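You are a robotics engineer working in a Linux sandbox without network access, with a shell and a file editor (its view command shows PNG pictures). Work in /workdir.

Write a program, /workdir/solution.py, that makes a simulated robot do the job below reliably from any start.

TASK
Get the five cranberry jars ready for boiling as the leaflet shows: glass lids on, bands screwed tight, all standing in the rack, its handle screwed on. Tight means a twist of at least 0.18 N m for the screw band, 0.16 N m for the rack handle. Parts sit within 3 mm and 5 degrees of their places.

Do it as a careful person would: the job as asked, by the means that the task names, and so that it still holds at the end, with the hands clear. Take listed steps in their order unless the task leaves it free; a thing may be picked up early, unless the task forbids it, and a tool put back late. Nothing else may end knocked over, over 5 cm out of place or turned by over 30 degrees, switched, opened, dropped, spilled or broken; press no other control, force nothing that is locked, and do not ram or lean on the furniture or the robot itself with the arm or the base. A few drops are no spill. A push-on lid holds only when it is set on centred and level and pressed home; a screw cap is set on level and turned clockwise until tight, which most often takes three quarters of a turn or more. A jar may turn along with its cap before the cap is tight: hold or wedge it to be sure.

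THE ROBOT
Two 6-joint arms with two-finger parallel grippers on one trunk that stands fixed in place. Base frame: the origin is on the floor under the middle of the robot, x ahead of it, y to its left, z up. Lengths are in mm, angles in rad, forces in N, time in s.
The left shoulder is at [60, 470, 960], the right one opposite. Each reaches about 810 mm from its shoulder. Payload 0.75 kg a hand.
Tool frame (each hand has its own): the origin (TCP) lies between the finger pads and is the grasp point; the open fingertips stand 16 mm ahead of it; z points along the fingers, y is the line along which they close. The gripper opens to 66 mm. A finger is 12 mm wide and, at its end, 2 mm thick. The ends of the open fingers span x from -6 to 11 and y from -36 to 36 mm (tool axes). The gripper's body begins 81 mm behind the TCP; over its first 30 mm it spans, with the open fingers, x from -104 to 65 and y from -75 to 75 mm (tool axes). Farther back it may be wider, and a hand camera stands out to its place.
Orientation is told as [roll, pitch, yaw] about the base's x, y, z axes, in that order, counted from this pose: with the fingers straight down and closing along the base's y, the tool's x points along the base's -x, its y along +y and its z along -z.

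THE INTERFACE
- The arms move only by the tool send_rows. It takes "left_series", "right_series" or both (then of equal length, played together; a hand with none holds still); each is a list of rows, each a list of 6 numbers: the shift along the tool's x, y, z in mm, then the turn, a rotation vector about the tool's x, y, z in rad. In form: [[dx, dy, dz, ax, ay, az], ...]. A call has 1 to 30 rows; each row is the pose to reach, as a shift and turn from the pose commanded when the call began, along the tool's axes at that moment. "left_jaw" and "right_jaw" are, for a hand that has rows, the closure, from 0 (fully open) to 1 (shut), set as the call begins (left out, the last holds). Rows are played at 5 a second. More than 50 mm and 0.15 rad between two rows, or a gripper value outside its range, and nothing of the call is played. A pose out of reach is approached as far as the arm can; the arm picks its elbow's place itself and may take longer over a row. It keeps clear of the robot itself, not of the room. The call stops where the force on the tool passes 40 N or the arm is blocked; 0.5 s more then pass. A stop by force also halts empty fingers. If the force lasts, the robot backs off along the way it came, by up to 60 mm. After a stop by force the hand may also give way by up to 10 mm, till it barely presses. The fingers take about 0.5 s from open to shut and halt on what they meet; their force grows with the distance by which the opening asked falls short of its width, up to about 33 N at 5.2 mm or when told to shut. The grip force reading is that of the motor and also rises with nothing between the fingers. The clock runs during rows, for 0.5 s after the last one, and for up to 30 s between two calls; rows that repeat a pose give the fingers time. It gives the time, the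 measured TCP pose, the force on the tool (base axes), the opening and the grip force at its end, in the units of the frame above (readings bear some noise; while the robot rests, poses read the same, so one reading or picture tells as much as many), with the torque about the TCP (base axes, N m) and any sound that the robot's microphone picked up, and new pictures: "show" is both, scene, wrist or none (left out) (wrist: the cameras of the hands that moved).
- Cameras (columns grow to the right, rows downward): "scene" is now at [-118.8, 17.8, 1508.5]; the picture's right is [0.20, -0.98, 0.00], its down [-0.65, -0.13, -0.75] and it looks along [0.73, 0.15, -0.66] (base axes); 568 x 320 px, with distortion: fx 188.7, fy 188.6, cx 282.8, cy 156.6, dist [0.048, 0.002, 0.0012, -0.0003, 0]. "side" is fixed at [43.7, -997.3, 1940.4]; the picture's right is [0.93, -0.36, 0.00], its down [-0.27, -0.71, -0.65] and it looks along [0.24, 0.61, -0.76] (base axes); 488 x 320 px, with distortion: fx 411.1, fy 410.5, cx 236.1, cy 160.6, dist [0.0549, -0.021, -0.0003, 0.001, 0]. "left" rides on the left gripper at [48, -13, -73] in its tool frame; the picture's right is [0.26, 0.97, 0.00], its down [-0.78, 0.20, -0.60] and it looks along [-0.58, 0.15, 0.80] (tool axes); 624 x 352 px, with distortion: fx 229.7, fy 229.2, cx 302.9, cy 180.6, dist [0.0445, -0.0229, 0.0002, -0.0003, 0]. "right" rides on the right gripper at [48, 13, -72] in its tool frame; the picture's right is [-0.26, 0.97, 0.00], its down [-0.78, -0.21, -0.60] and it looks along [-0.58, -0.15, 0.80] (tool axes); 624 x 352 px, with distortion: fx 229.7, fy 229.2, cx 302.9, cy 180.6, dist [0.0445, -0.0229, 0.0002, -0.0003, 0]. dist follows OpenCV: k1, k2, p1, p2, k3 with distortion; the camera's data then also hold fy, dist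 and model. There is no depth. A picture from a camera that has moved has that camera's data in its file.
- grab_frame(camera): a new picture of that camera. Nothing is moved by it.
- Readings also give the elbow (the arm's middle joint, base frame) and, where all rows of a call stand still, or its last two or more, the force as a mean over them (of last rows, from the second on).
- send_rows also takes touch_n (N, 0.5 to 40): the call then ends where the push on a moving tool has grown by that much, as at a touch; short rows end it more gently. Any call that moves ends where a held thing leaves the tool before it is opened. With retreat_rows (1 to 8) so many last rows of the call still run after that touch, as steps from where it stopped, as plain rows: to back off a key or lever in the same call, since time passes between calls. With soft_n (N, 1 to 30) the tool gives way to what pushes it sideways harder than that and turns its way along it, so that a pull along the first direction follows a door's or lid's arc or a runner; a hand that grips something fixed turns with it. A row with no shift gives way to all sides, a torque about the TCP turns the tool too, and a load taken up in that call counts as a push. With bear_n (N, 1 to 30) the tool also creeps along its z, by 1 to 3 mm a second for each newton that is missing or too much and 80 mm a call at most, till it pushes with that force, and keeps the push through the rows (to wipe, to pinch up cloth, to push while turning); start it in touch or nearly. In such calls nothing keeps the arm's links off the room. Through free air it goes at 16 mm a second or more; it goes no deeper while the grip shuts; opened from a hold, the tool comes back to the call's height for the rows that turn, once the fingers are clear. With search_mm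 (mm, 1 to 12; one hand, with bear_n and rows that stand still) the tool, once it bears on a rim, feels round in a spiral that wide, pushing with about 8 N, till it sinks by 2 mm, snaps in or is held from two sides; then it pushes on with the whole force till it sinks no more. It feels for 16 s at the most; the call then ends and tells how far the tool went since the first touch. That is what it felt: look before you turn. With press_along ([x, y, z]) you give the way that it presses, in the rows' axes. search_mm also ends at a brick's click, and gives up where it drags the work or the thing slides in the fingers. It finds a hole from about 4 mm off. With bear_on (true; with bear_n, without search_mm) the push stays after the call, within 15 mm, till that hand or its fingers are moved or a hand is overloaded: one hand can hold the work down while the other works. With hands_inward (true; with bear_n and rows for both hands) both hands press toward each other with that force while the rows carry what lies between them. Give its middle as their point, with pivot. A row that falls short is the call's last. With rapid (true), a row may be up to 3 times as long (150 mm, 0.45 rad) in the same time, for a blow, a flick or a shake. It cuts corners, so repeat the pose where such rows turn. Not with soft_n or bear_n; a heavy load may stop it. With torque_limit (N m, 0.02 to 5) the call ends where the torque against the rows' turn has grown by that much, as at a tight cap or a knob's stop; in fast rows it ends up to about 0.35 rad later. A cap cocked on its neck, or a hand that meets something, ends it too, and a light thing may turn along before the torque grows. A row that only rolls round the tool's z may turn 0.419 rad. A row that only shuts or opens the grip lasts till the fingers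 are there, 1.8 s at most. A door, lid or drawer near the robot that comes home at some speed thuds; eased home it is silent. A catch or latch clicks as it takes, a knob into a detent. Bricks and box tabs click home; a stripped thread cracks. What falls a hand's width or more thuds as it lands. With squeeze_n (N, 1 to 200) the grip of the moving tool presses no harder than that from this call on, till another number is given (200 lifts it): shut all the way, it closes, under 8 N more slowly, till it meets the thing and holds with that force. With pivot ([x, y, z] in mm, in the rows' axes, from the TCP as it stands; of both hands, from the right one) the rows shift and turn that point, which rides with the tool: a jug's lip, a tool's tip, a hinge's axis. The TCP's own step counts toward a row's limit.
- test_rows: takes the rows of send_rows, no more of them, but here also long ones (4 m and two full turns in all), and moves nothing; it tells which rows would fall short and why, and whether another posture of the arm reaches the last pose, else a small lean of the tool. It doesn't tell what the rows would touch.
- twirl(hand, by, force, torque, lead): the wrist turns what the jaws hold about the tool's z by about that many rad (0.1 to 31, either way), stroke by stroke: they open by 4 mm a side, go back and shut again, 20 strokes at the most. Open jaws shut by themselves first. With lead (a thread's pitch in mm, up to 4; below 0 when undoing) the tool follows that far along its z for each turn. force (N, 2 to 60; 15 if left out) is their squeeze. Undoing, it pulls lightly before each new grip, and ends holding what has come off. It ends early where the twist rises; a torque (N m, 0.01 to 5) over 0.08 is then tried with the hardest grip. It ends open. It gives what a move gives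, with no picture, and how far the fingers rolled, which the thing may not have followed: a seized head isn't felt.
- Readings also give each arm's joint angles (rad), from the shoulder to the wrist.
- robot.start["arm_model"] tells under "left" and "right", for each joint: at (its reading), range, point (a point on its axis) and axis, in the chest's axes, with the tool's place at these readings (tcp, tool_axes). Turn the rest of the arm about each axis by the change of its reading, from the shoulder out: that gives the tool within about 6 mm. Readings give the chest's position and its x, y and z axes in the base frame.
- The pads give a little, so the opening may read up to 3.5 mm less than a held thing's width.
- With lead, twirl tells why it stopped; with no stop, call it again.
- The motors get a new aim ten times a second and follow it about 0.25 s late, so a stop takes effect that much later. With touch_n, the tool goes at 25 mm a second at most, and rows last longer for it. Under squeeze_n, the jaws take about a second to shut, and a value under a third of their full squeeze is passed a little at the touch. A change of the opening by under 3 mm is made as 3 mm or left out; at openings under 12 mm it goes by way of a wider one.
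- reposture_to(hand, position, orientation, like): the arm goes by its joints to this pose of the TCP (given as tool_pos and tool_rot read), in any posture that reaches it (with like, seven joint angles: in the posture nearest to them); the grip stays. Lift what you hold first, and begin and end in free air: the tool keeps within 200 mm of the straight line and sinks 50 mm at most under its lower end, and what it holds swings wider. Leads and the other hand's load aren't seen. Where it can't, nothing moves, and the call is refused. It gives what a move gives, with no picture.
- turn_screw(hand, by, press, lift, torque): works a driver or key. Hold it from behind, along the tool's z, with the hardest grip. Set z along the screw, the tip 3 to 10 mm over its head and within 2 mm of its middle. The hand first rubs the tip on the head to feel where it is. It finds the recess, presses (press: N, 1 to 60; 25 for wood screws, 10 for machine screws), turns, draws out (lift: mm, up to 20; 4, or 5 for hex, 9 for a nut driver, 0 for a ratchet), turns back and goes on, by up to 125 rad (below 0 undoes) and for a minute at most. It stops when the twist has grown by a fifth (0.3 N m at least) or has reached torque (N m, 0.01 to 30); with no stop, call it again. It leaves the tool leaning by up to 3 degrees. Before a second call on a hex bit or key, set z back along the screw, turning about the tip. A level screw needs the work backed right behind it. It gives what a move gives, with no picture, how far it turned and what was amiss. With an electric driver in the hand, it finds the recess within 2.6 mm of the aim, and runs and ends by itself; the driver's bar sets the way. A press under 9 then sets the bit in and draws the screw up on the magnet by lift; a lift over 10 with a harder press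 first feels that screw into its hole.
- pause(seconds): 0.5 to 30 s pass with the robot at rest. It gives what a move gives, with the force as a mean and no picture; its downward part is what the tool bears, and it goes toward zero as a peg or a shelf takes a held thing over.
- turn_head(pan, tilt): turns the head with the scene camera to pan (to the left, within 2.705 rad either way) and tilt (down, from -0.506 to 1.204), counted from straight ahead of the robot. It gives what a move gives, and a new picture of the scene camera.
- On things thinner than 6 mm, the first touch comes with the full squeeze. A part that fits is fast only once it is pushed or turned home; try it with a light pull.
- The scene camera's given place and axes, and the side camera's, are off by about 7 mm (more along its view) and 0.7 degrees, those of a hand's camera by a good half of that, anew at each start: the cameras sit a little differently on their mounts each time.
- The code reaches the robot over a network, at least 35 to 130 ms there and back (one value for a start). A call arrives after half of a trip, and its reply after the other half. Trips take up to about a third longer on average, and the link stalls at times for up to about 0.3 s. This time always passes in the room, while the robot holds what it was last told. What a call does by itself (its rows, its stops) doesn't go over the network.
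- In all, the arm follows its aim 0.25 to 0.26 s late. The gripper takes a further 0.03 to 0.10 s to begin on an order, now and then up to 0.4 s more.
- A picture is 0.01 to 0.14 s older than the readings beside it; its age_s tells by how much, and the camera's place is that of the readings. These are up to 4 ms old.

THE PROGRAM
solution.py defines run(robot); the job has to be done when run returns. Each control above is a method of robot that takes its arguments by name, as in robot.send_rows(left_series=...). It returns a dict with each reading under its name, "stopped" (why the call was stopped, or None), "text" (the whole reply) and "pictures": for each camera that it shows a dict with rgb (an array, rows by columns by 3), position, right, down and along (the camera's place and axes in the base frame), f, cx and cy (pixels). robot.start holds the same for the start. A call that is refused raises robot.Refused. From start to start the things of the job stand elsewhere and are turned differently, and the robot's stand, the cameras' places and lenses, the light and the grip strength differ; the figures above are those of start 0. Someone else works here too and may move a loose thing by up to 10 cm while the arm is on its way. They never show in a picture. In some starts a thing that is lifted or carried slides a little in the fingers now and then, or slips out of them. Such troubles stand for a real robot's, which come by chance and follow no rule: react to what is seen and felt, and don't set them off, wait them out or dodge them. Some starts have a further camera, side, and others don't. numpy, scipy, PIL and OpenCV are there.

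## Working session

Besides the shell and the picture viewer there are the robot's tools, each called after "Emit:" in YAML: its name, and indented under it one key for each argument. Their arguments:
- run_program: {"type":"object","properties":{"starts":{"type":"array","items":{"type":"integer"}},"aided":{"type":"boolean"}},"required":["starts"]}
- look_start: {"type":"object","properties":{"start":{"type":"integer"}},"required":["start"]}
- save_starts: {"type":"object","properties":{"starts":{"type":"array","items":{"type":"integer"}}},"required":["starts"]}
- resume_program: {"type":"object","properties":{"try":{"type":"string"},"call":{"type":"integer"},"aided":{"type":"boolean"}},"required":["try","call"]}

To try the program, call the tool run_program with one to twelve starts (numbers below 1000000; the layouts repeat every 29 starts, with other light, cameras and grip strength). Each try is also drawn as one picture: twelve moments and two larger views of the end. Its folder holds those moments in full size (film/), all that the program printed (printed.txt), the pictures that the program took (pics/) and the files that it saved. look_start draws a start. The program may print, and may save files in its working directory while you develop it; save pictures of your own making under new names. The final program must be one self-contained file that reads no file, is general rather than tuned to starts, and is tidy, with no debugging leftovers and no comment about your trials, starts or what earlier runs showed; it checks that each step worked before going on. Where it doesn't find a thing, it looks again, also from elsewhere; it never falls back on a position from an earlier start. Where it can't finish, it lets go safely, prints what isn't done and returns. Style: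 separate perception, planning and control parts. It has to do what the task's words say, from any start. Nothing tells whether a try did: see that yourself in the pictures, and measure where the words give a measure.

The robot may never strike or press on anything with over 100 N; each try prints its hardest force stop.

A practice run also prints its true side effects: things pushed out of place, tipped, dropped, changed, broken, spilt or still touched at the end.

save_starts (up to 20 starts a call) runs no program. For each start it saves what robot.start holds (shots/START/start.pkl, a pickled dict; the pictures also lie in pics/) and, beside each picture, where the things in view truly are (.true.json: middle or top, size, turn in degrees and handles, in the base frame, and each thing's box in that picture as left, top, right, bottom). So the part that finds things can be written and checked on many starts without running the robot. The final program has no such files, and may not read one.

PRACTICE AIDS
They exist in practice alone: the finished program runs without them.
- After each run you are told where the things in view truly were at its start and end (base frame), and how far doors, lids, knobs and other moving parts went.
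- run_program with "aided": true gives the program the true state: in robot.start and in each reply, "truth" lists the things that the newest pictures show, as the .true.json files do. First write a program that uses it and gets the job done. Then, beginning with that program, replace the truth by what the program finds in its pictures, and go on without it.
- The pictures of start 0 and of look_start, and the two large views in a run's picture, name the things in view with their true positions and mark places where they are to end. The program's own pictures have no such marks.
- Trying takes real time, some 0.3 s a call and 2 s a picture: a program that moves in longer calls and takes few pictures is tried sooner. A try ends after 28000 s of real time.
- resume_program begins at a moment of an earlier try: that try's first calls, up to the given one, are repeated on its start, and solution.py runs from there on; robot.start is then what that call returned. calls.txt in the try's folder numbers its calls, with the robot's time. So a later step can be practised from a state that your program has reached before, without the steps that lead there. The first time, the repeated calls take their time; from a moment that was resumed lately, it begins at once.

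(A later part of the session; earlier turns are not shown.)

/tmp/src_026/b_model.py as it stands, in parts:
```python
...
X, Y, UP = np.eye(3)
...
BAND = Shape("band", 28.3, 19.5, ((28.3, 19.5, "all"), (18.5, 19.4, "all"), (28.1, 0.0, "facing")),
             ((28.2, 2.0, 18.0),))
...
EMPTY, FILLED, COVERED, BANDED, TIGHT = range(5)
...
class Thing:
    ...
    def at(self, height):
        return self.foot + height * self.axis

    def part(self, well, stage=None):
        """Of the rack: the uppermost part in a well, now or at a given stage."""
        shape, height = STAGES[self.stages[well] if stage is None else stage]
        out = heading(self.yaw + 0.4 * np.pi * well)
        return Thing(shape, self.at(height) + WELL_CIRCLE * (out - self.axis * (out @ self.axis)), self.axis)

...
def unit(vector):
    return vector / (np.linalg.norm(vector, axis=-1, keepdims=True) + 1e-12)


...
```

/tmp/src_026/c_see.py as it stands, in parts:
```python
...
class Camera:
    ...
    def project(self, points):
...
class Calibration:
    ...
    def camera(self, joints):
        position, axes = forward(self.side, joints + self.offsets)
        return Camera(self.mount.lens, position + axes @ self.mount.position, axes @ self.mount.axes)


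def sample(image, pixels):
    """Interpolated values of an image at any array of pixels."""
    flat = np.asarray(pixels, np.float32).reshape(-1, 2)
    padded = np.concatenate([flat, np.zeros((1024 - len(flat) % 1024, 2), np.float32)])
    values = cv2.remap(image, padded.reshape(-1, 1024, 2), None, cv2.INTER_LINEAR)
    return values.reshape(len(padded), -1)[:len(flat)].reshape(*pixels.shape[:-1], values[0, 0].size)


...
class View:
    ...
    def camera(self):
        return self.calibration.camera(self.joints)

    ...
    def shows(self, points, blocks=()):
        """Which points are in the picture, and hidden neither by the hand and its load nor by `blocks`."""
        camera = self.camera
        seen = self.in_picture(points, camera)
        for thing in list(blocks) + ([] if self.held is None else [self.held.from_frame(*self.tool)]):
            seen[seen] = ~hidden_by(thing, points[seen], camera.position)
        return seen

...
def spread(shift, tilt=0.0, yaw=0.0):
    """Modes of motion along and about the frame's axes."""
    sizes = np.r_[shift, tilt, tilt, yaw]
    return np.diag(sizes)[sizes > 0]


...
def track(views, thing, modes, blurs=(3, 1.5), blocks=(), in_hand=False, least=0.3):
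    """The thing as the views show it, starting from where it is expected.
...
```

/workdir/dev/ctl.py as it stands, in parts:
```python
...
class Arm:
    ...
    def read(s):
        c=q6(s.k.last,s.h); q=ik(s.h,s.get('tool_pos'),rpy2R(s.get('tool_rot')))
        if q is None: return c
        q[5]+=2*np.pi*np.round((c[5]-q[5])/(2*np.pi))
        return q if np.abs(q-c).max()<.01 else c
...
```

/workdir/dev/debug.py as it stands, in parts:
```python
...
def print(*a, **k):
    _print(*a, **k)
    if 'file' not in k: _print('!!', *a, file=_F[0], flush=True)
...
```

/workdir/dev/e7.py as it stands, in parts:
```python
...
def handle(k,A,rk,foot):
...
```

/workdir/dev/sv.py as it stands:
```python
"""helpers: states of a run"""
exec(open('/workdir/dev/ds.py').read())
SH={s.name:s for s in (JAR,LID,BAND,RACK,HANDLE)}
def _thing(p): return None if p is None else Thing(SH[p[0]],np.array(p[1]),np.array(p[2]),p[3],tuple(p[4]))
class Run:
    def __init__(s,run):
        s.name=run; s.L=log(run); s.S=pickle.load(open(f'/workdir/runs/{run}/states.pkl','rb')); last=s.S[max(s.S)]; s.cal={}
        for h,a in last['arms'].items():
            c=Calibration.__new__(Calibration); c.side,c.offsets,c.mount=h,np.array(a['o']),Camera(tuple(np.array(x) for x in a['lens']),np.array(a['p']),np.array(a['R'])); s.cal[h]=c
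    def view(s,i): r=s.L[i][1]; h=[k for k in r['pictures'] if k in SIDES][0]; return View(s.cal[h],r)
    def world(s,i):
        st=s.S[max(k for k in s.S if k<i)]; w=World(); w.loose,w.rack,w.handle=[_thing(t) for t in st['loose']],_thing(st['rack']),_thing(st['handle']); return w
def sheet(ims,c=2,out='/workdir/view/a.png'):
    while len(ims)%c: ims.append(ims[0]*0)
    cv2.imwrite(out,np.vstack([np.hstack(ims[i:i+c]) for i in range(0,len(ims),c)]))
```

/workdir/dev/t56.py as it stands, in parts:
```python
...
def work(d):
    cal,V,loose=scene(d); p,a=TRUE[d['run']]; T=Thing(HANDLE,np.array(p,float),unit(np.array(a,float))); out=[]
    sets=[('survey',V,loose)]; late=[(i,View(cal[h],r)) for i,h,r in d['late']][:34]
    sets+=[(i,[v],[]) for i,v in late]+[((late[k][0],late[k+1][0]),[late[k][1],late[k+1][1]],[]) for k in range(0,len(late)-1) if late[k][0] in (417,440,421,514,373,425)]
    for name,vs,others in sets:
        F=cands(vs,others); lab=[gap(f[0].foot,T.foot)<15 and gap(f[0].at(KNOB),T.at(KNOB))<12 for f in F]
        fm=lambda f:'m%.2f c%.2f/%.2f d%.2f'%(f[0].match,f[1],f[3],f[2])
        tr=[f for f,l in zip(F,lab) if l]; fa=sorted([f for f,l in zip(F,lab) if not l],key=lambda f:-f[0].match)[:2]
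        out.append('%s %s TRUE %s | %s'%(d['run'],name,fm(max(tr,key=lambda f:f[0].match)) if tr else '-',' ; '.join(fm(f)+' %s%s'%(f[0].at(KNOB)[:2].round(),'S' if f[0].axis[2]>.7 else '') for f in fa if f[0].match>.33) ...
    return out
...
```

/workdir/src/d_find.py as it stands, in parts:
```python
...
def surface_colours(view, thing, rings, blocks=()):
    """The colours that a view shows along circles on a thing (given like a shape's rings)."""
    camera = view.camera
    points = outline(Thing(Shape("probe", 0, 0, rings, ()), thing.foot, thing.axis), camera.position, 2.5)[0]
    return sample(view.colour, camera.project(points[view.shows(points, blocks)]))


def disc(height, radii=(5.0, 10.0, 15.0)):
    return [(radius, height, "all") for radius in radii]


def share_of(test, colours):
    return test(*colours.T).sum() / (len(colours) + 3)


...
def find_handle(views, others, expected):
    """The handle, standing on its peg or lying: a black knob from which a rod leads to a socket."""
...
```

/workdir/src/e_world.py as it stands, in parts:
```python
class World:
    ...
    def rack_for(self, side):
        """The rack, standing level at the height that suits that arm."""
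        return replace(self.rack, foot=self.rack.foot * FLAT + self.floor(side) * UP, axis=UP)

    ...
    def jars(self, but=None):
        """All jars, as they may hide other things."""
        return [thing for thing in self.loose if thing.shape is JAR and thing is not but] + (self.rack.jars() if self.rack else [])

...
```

View /workdir/view/a.png

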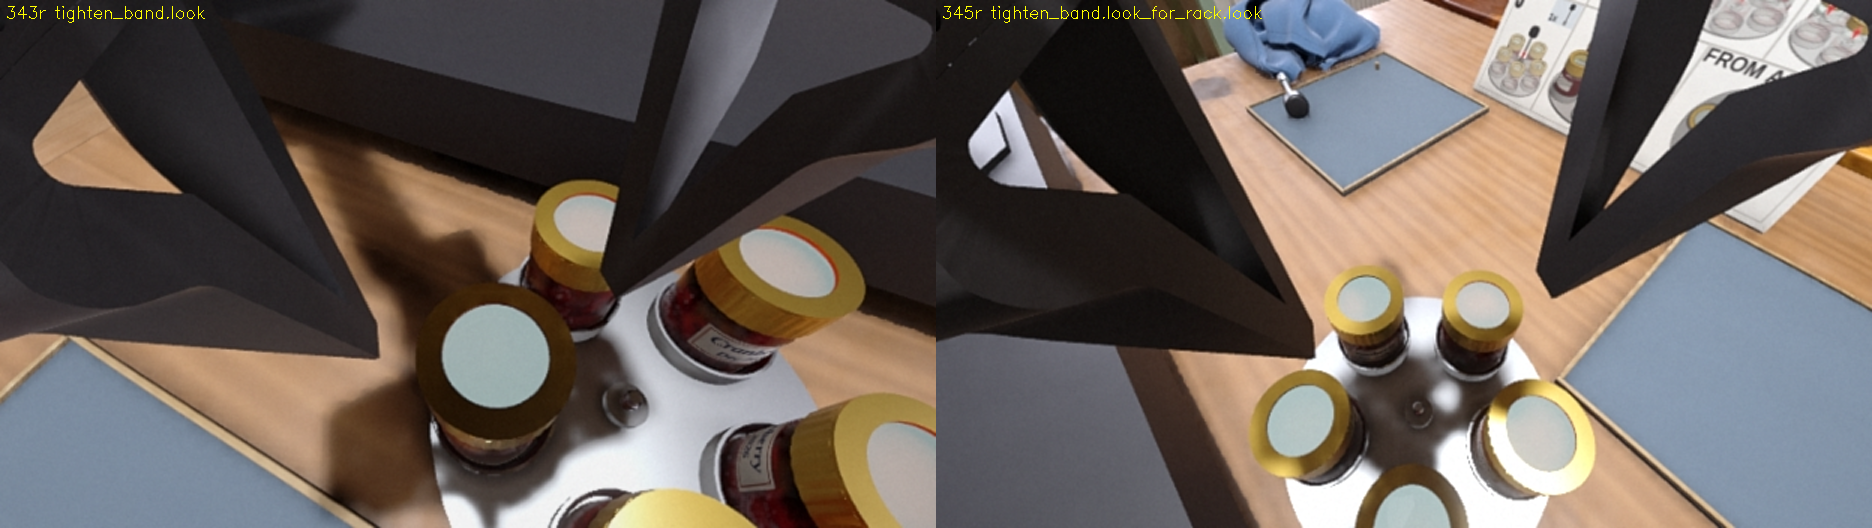

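```bash
cd /workdir; cat dev/ds.py | head -20; cat > dev/t90.py <<'E'
exec(open('/workdir/dev/sv.py').read())
R=Run('029_start112')
for i in (343,347,351,355):
    v=R.view(i); w=R.world(i)
    g=w.rack_for('right').part(4,BANDED); g.foot[2]=811+1
    fit=track([v],g,spread([2.5,2.5,2.5],0.02),(3,1.5),w.rack.jars(but=4),least=0.4)
    rings = disc(BAND.height, (23.0,)) + [(28.2, 7.0, "facing"), (28.2, 14.0, "facing")]
    c=surface_colours(v,fit,rings)
    print(i,fit.foot.round(1),round(fit.match,2),round(share_of(golden,c),2),np.median(c,0), np.percentile(c[:,0]/c[:,1],[10,50,90]).round(2), np.percentile((c[:,1]-c[:,2])/(c[:,1]+10),[10,50,90]).round(2))
E
python3 dev/t90.py
```

```text
# datasets of views with truth from aided runs; calibrations from the logged survey
exec(open('/workdir/dev/load.py').read())
import os
def calibs(run):
    f=f'/workdir/runs/{run}/cal.pkl'; L=log(run); cal={s:Calibration(s,L[0][1]) for s in SIDES}
    if os.path.exists(f):
        for s,(p,a,o) in pickle.load(open(f,'rb')).items(): cal[s].mount=Camera(cal[s].mount.lens,p,a); cal[s].offsets=o
        return L,cal
    views=[]
    for s in ('right','left'):
        R=[r for t,r in L if t=='survey.look' and s in r['pictures']][:5]
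        calibrate_mount(cal[s],[View(cal[s],r) for r in R]); views+=[View(cal[s],r) for r in R]
    World().survey(views)
    pickle.dump({s:(c.mount.position,c.mount.axes,c.offsets) for s,c in cal.items()},open(f,'wb')); return L,cal
def shape_of(t): return {'jar':JAR,'lid':LID,'band':BAND,'rack':RACK}[t['name'].split()[-1]]
def true_thing(t,off):
    s=shape_of(t); h={'jar':34,'lid':6.3,'band':10,'rack':11}[s.name]
    return Thing(s,np.array([t['centre'][0]+off[0],t['centre'][1]+off[1],t['centre'][2]-h+off[2]]))
343 [339.4 -57.9 812.5] 0.63 0.07 [61.17 35.5   9.04] [1.26 1.67 1.75] [0.24 0.5  0.6 ]
347 [339.6 -58.  812.9] 0.63 0.02 [67.64 40.35 11.11] [1.23 1.63 1.72] [0.22 0.49 0.6 ]
351 [339.4 -58.  813. ] 0.65 0.0 [61.98 36.76 10.11] [1.22 1.65 1.74] [0.21 0.49 0.59]
355 [339.8 -57.9 812.8] 0.64 0.04 [70.31 41.82 12.6 ] [1.23 1.61 1.72] [0.2  0.47 0.59]
```

```bash
cd /workdir; cat dev/t82.py; python3 dev/lp.py 029_start100 374 -c 1 -s 1 -o view/a1.png; python3 dev/lp.py 029_start115 354 -c 1 -s 1 -o view/a2.png;  python3 dev/lp.py 029_start98 437 441 -c 2 -s 1 -o view/a3.png; python3 -c "
import cv2,numpy as np
a=[cv2.imread(f'view/a{i}.png') for i in (1,2,3)]
cv2.imwrite('view/a.png',cv2.resize(np.vstack([np.hstack(a[:2]),a[2]]),None,fx=1.4,fy=1.4))"
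```

```text
exec(open('/workdir/dev/sv.py').read())
base=Run('021_start87')
for run in ('023_start87','025_start87','027_start87','028_start87'):
    o=[]
    for i,e in enumerate(log(run)):
        r=e[1]
        if 'left' not in r.get('pictures',{}) or r['left_grip_width']>10 or i==0: continue
        v=View(base.cal['left'],r,Thing(HANDLE,np.array([54.1,0,7.8]),-X)); c=v.colour[v.free==0]
        o.append('%d:%d(%.2f)'%(i,socket_is_bare(v),np.median((c[:,2]-c[:,0])/(c.mean(1)+5))))
    print(run,*o)
L=log('028_start87'); V=lambda i:View(base.cal['left'],L[i][1])
w=base.world(402)
g=Thing(HANDLE,np.array([290.8,269.8,760.7]),unit(np.array([.501,-.863,.06])))
def parts(views,guess,modes):
    best=replace(guess,match=0.)
    for _ in range(3):
        fit=track(views,best,modes,least=.4)
        if fit is None or fit.match<max(best.match,.22): 
            if fit is not None and best.match==0: print('  low',fit.match)
            break
        best=fit
    cs=[share_of(t,np.vstack([surface_colours(v,best,[(r,h,'all') for h in hs]) for v in views])) for t,r,hs in ((steely,2.,range(4,92,5)),(black,10.,(106,112,118)))]
    return '%s %s m%.2f steel %.2f black %.2f'%(best.foot.round(1),best.axis.round(2),best.match,*cs)
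for ids in ((23,),(24,),(25,),(24,25),(32,33),(36,),(37,),(38,),(37,38)):
    print(ids,parts([V(i) for i in ids],g,spread([4,4,2],.03,.03)))
```

View /workdir/view/a.png

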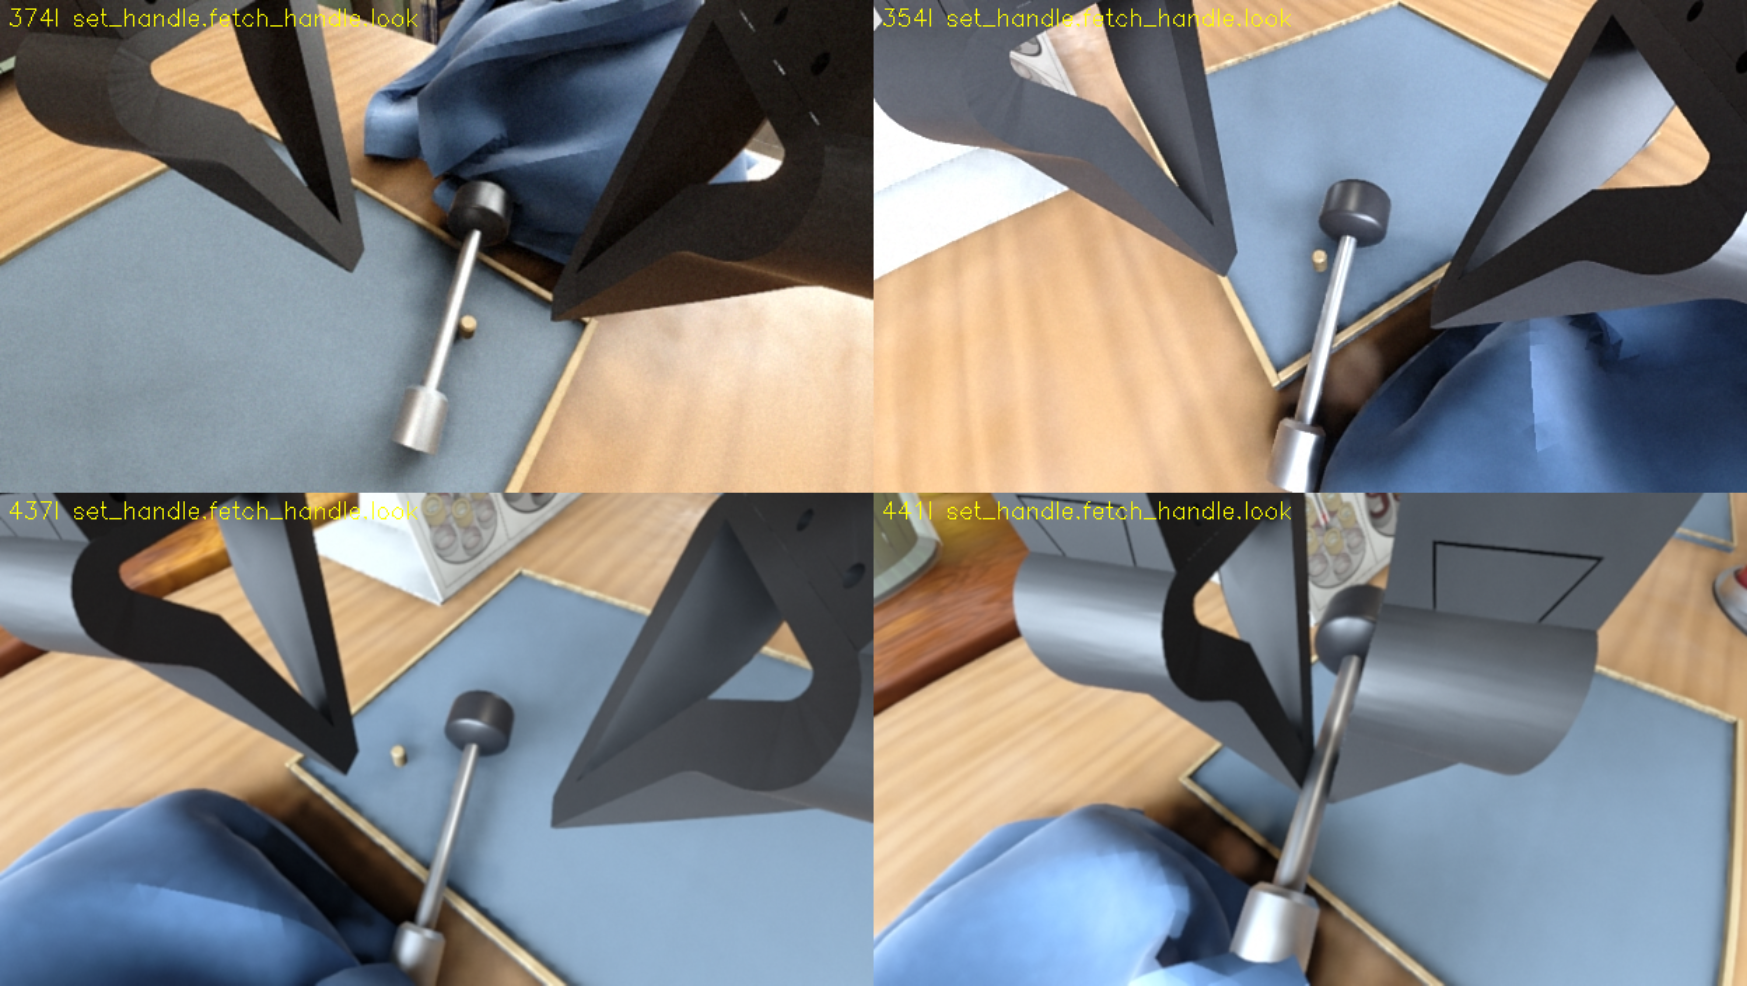

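```bash
cd /workdir; cp -r src /tmp/src_029; cat dev/ed.py; cat > dev/t91.py <<'E'
exec(open('/workdir/dev/sv.py').read())
import glob,sys
def around(handle,heights,asides):
    across=unit(np.cross(handle.axis,UP))
    return np.array([handle.at(h)+a*across for h in heights for a in asides])
def blueness(c): return (c[:,2]-c[:,0])/(c.mean(1)+5)
ims=[]
for d in sorted(glob.glob('/workdir/runs/02[169]_start*'))+sorted(glob.glob('/workdir/runs/020_start*')):
    run=d.split('/')[-1]
    try: R=Run(run)
    except Exception as e: print(run,e); continue
    ids=[i for i,e in enumerate(R.L) if 'locate_handle.look' in e[0] and e[1].get('pictures')]
    if len(ids)<2: print(run,'none'); continue
    ids=ids[:2]; w=R.world(ids[0]); V=[R.view(i) for i in ids]
    h=find_handle(V,w.rack.jars(),w.handle)
    if h is None or h.axis[2]>.7: print(run,'standing/none'); continue
    cl=[]
    for H in (32,41,50,59,68):
        P=around(h,np.arange(H-10,H+11,2),[a for a in range(-20,21,2) if abs(a)>6])
        s=np.concatenate([sample(v.strength,v.camera.project(P[v.shows(P)]))[:,0] for v in V])
        cl.append('%.2f/%.2f'%(s.mean(),(s>.5).mean()))
    P=around(h,np.arange(-8,18,2),np.arange(-14,15,2))
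    b=np.concatenate([blueness(sample(v.colour,v.camera.project(P[v.shows(P)])))-np.median(blueness(v.colour[v.free==0])) for v in V])
    print(run,h.foot.round(0),*cl,'| blue',len(b),np.percentile(b,[50,90,97]).round(2))
    v=V[0]; im=np.ascontiguousarray(R.L[ids[0]][1]['pictures'][v.calibration.side]['rgb'][...,::-1])
    c=v.camera.project(h.at(55)).astype(int); 
    im=cv2.resize(im,None,fx=2,fy=2,interpolation=cv2.INTER_CUBIC)
    for H in (0,32,50,68): cv2.circle(im,tuple((2*v.camera.project(h.at(H))).astype(int)),2,(0,0,255),-1)
    im=cv2.getRectSubPix(im,(360,360),(2.*c[0],2.*c[1])); cv2.putText(im,run,(5,18),0,.55,(0,255,255),1); ims.append(im)
sheet(ims,5)
E
timeout 560 python3 dev/t91.py
```

```text
def sub(f,a,b):
    f='/workdir/'+(f if '/' in f else 'src/'+f); s=open(f).read(); assert s.count(a)==1,(f,a,s.count(a)); open(f,'w').write(s.replace(a,b))
def between(f,a,b,new):
    f='/workdir/'+(f if '/' in f else 'src/'+f); s=open(f).read(); assert s.count(a)==1,(f,a,s.count(a)); i=s.index(a); j=s.index(b,i) if b else len(s); open(f,'w').write(s[:i]+new+s[j:])
021_start87 [641. 547. 768.] 0.51/0.31 0.57/0.32 0.67/0.38 0.49/0.25 0.24/0.07 | blue 390 [0.57 0.69 0.7 ]
021_start91 standing/none
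021_start92 [580. 533. 768.] 0.64/0.38 0.74/0.39 0.53/0.26 0.24/0.07 0.16/0.03 | blue 390 [0.39 0.72 0.76]
021_start93 standing/none
021_start94 [410. 442. 763.] 0.17/0.04 0.13/0.00 0.12/0.00 0.11/0.00 0.09/0.00 | blue 390 [-0.14  0.12  0.3 ]
021_start95 [486. 407. 761.] 0.13/0.00 0.12/0.00 0.12/0.00 0.12/0.00 0.12/0.00 | blue 390 [0.23 0.36 0.37]
021_start96 [680. 418. 762.] 0.37/0.22 0.40/0.24 0.32/0.17 0.30/0.12 0.42/0.20 | blue 390 [-0.05  0.29  0.37]
021_start97 none
026_start87 max() iterable argument is empty
029_start100 [631. 414. 759.] 0.18/0.00 0.24/0.06 0.26/0.08 0.23/0.06 0.24/0.04 | blue 390 [0.25 0.4  0.41]
029_start105 [563. 491. 760.] 0.70/0.40 0.76/0.41 0.80/0.42 0.79/0.43 0.74/0.44 | blue 390 [0.17 0.36 0.37]
029_start106 [616. 523. 759.] 0.79/0.40 0.68/0.32 0.30/0.14 0.13/0.01 0.11/0.00 | blue 390 [0.07 0.49 0.72]
029_start107 [691. 421. 760.] 0.36/0.20 0.36/0.19 0.31/0.15 0.16/0.02 0.14/0.01 | blue 390 [-0.33  0.1   0.15]
029_start112 none
029_start115 [702. 522. 756.] 0.74/0.48 0.67/0.39 0.50/0.27 0.58/0.25 0.62/0.27 | blue 390 [-0.08  0.32  0.43]
029_start116 [641. 548. 760.] 0.42/0.29 0.53/0.36 0.61/0.40 0.40/0.23 0.18/0.06 | blue 390 [0.53 0.75 0.77]
029_start98 [550. 484. 763.] 0.75/0.43 0.70/0.40 0.44/0.20 0.17/0.04 0.09/0.00 | blue 390 [0.19 0.62 0.65]
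020_start1 [579. 538. 762.] 0.60/0.39 0.59/0.37 0.35/0.22 0.09/0.00 0.10/0.02 | blue 390 [0.41 0.79 0.83]
020_start12 [635. 556. 767.] 0.38/0.15 0.30/0.11 0.27/0.10 0.14/0.03 0.10/0.00 | blue 390 [-0.04  0.21  0.34]
020_start22 [520. 314. 762.] 0.17/0.00 0.16/0.00 0.15/0.00 0.14/0.00 0.14/0.00 | blue 390 [0.26 0.37 0.41]
020_start3 none
```

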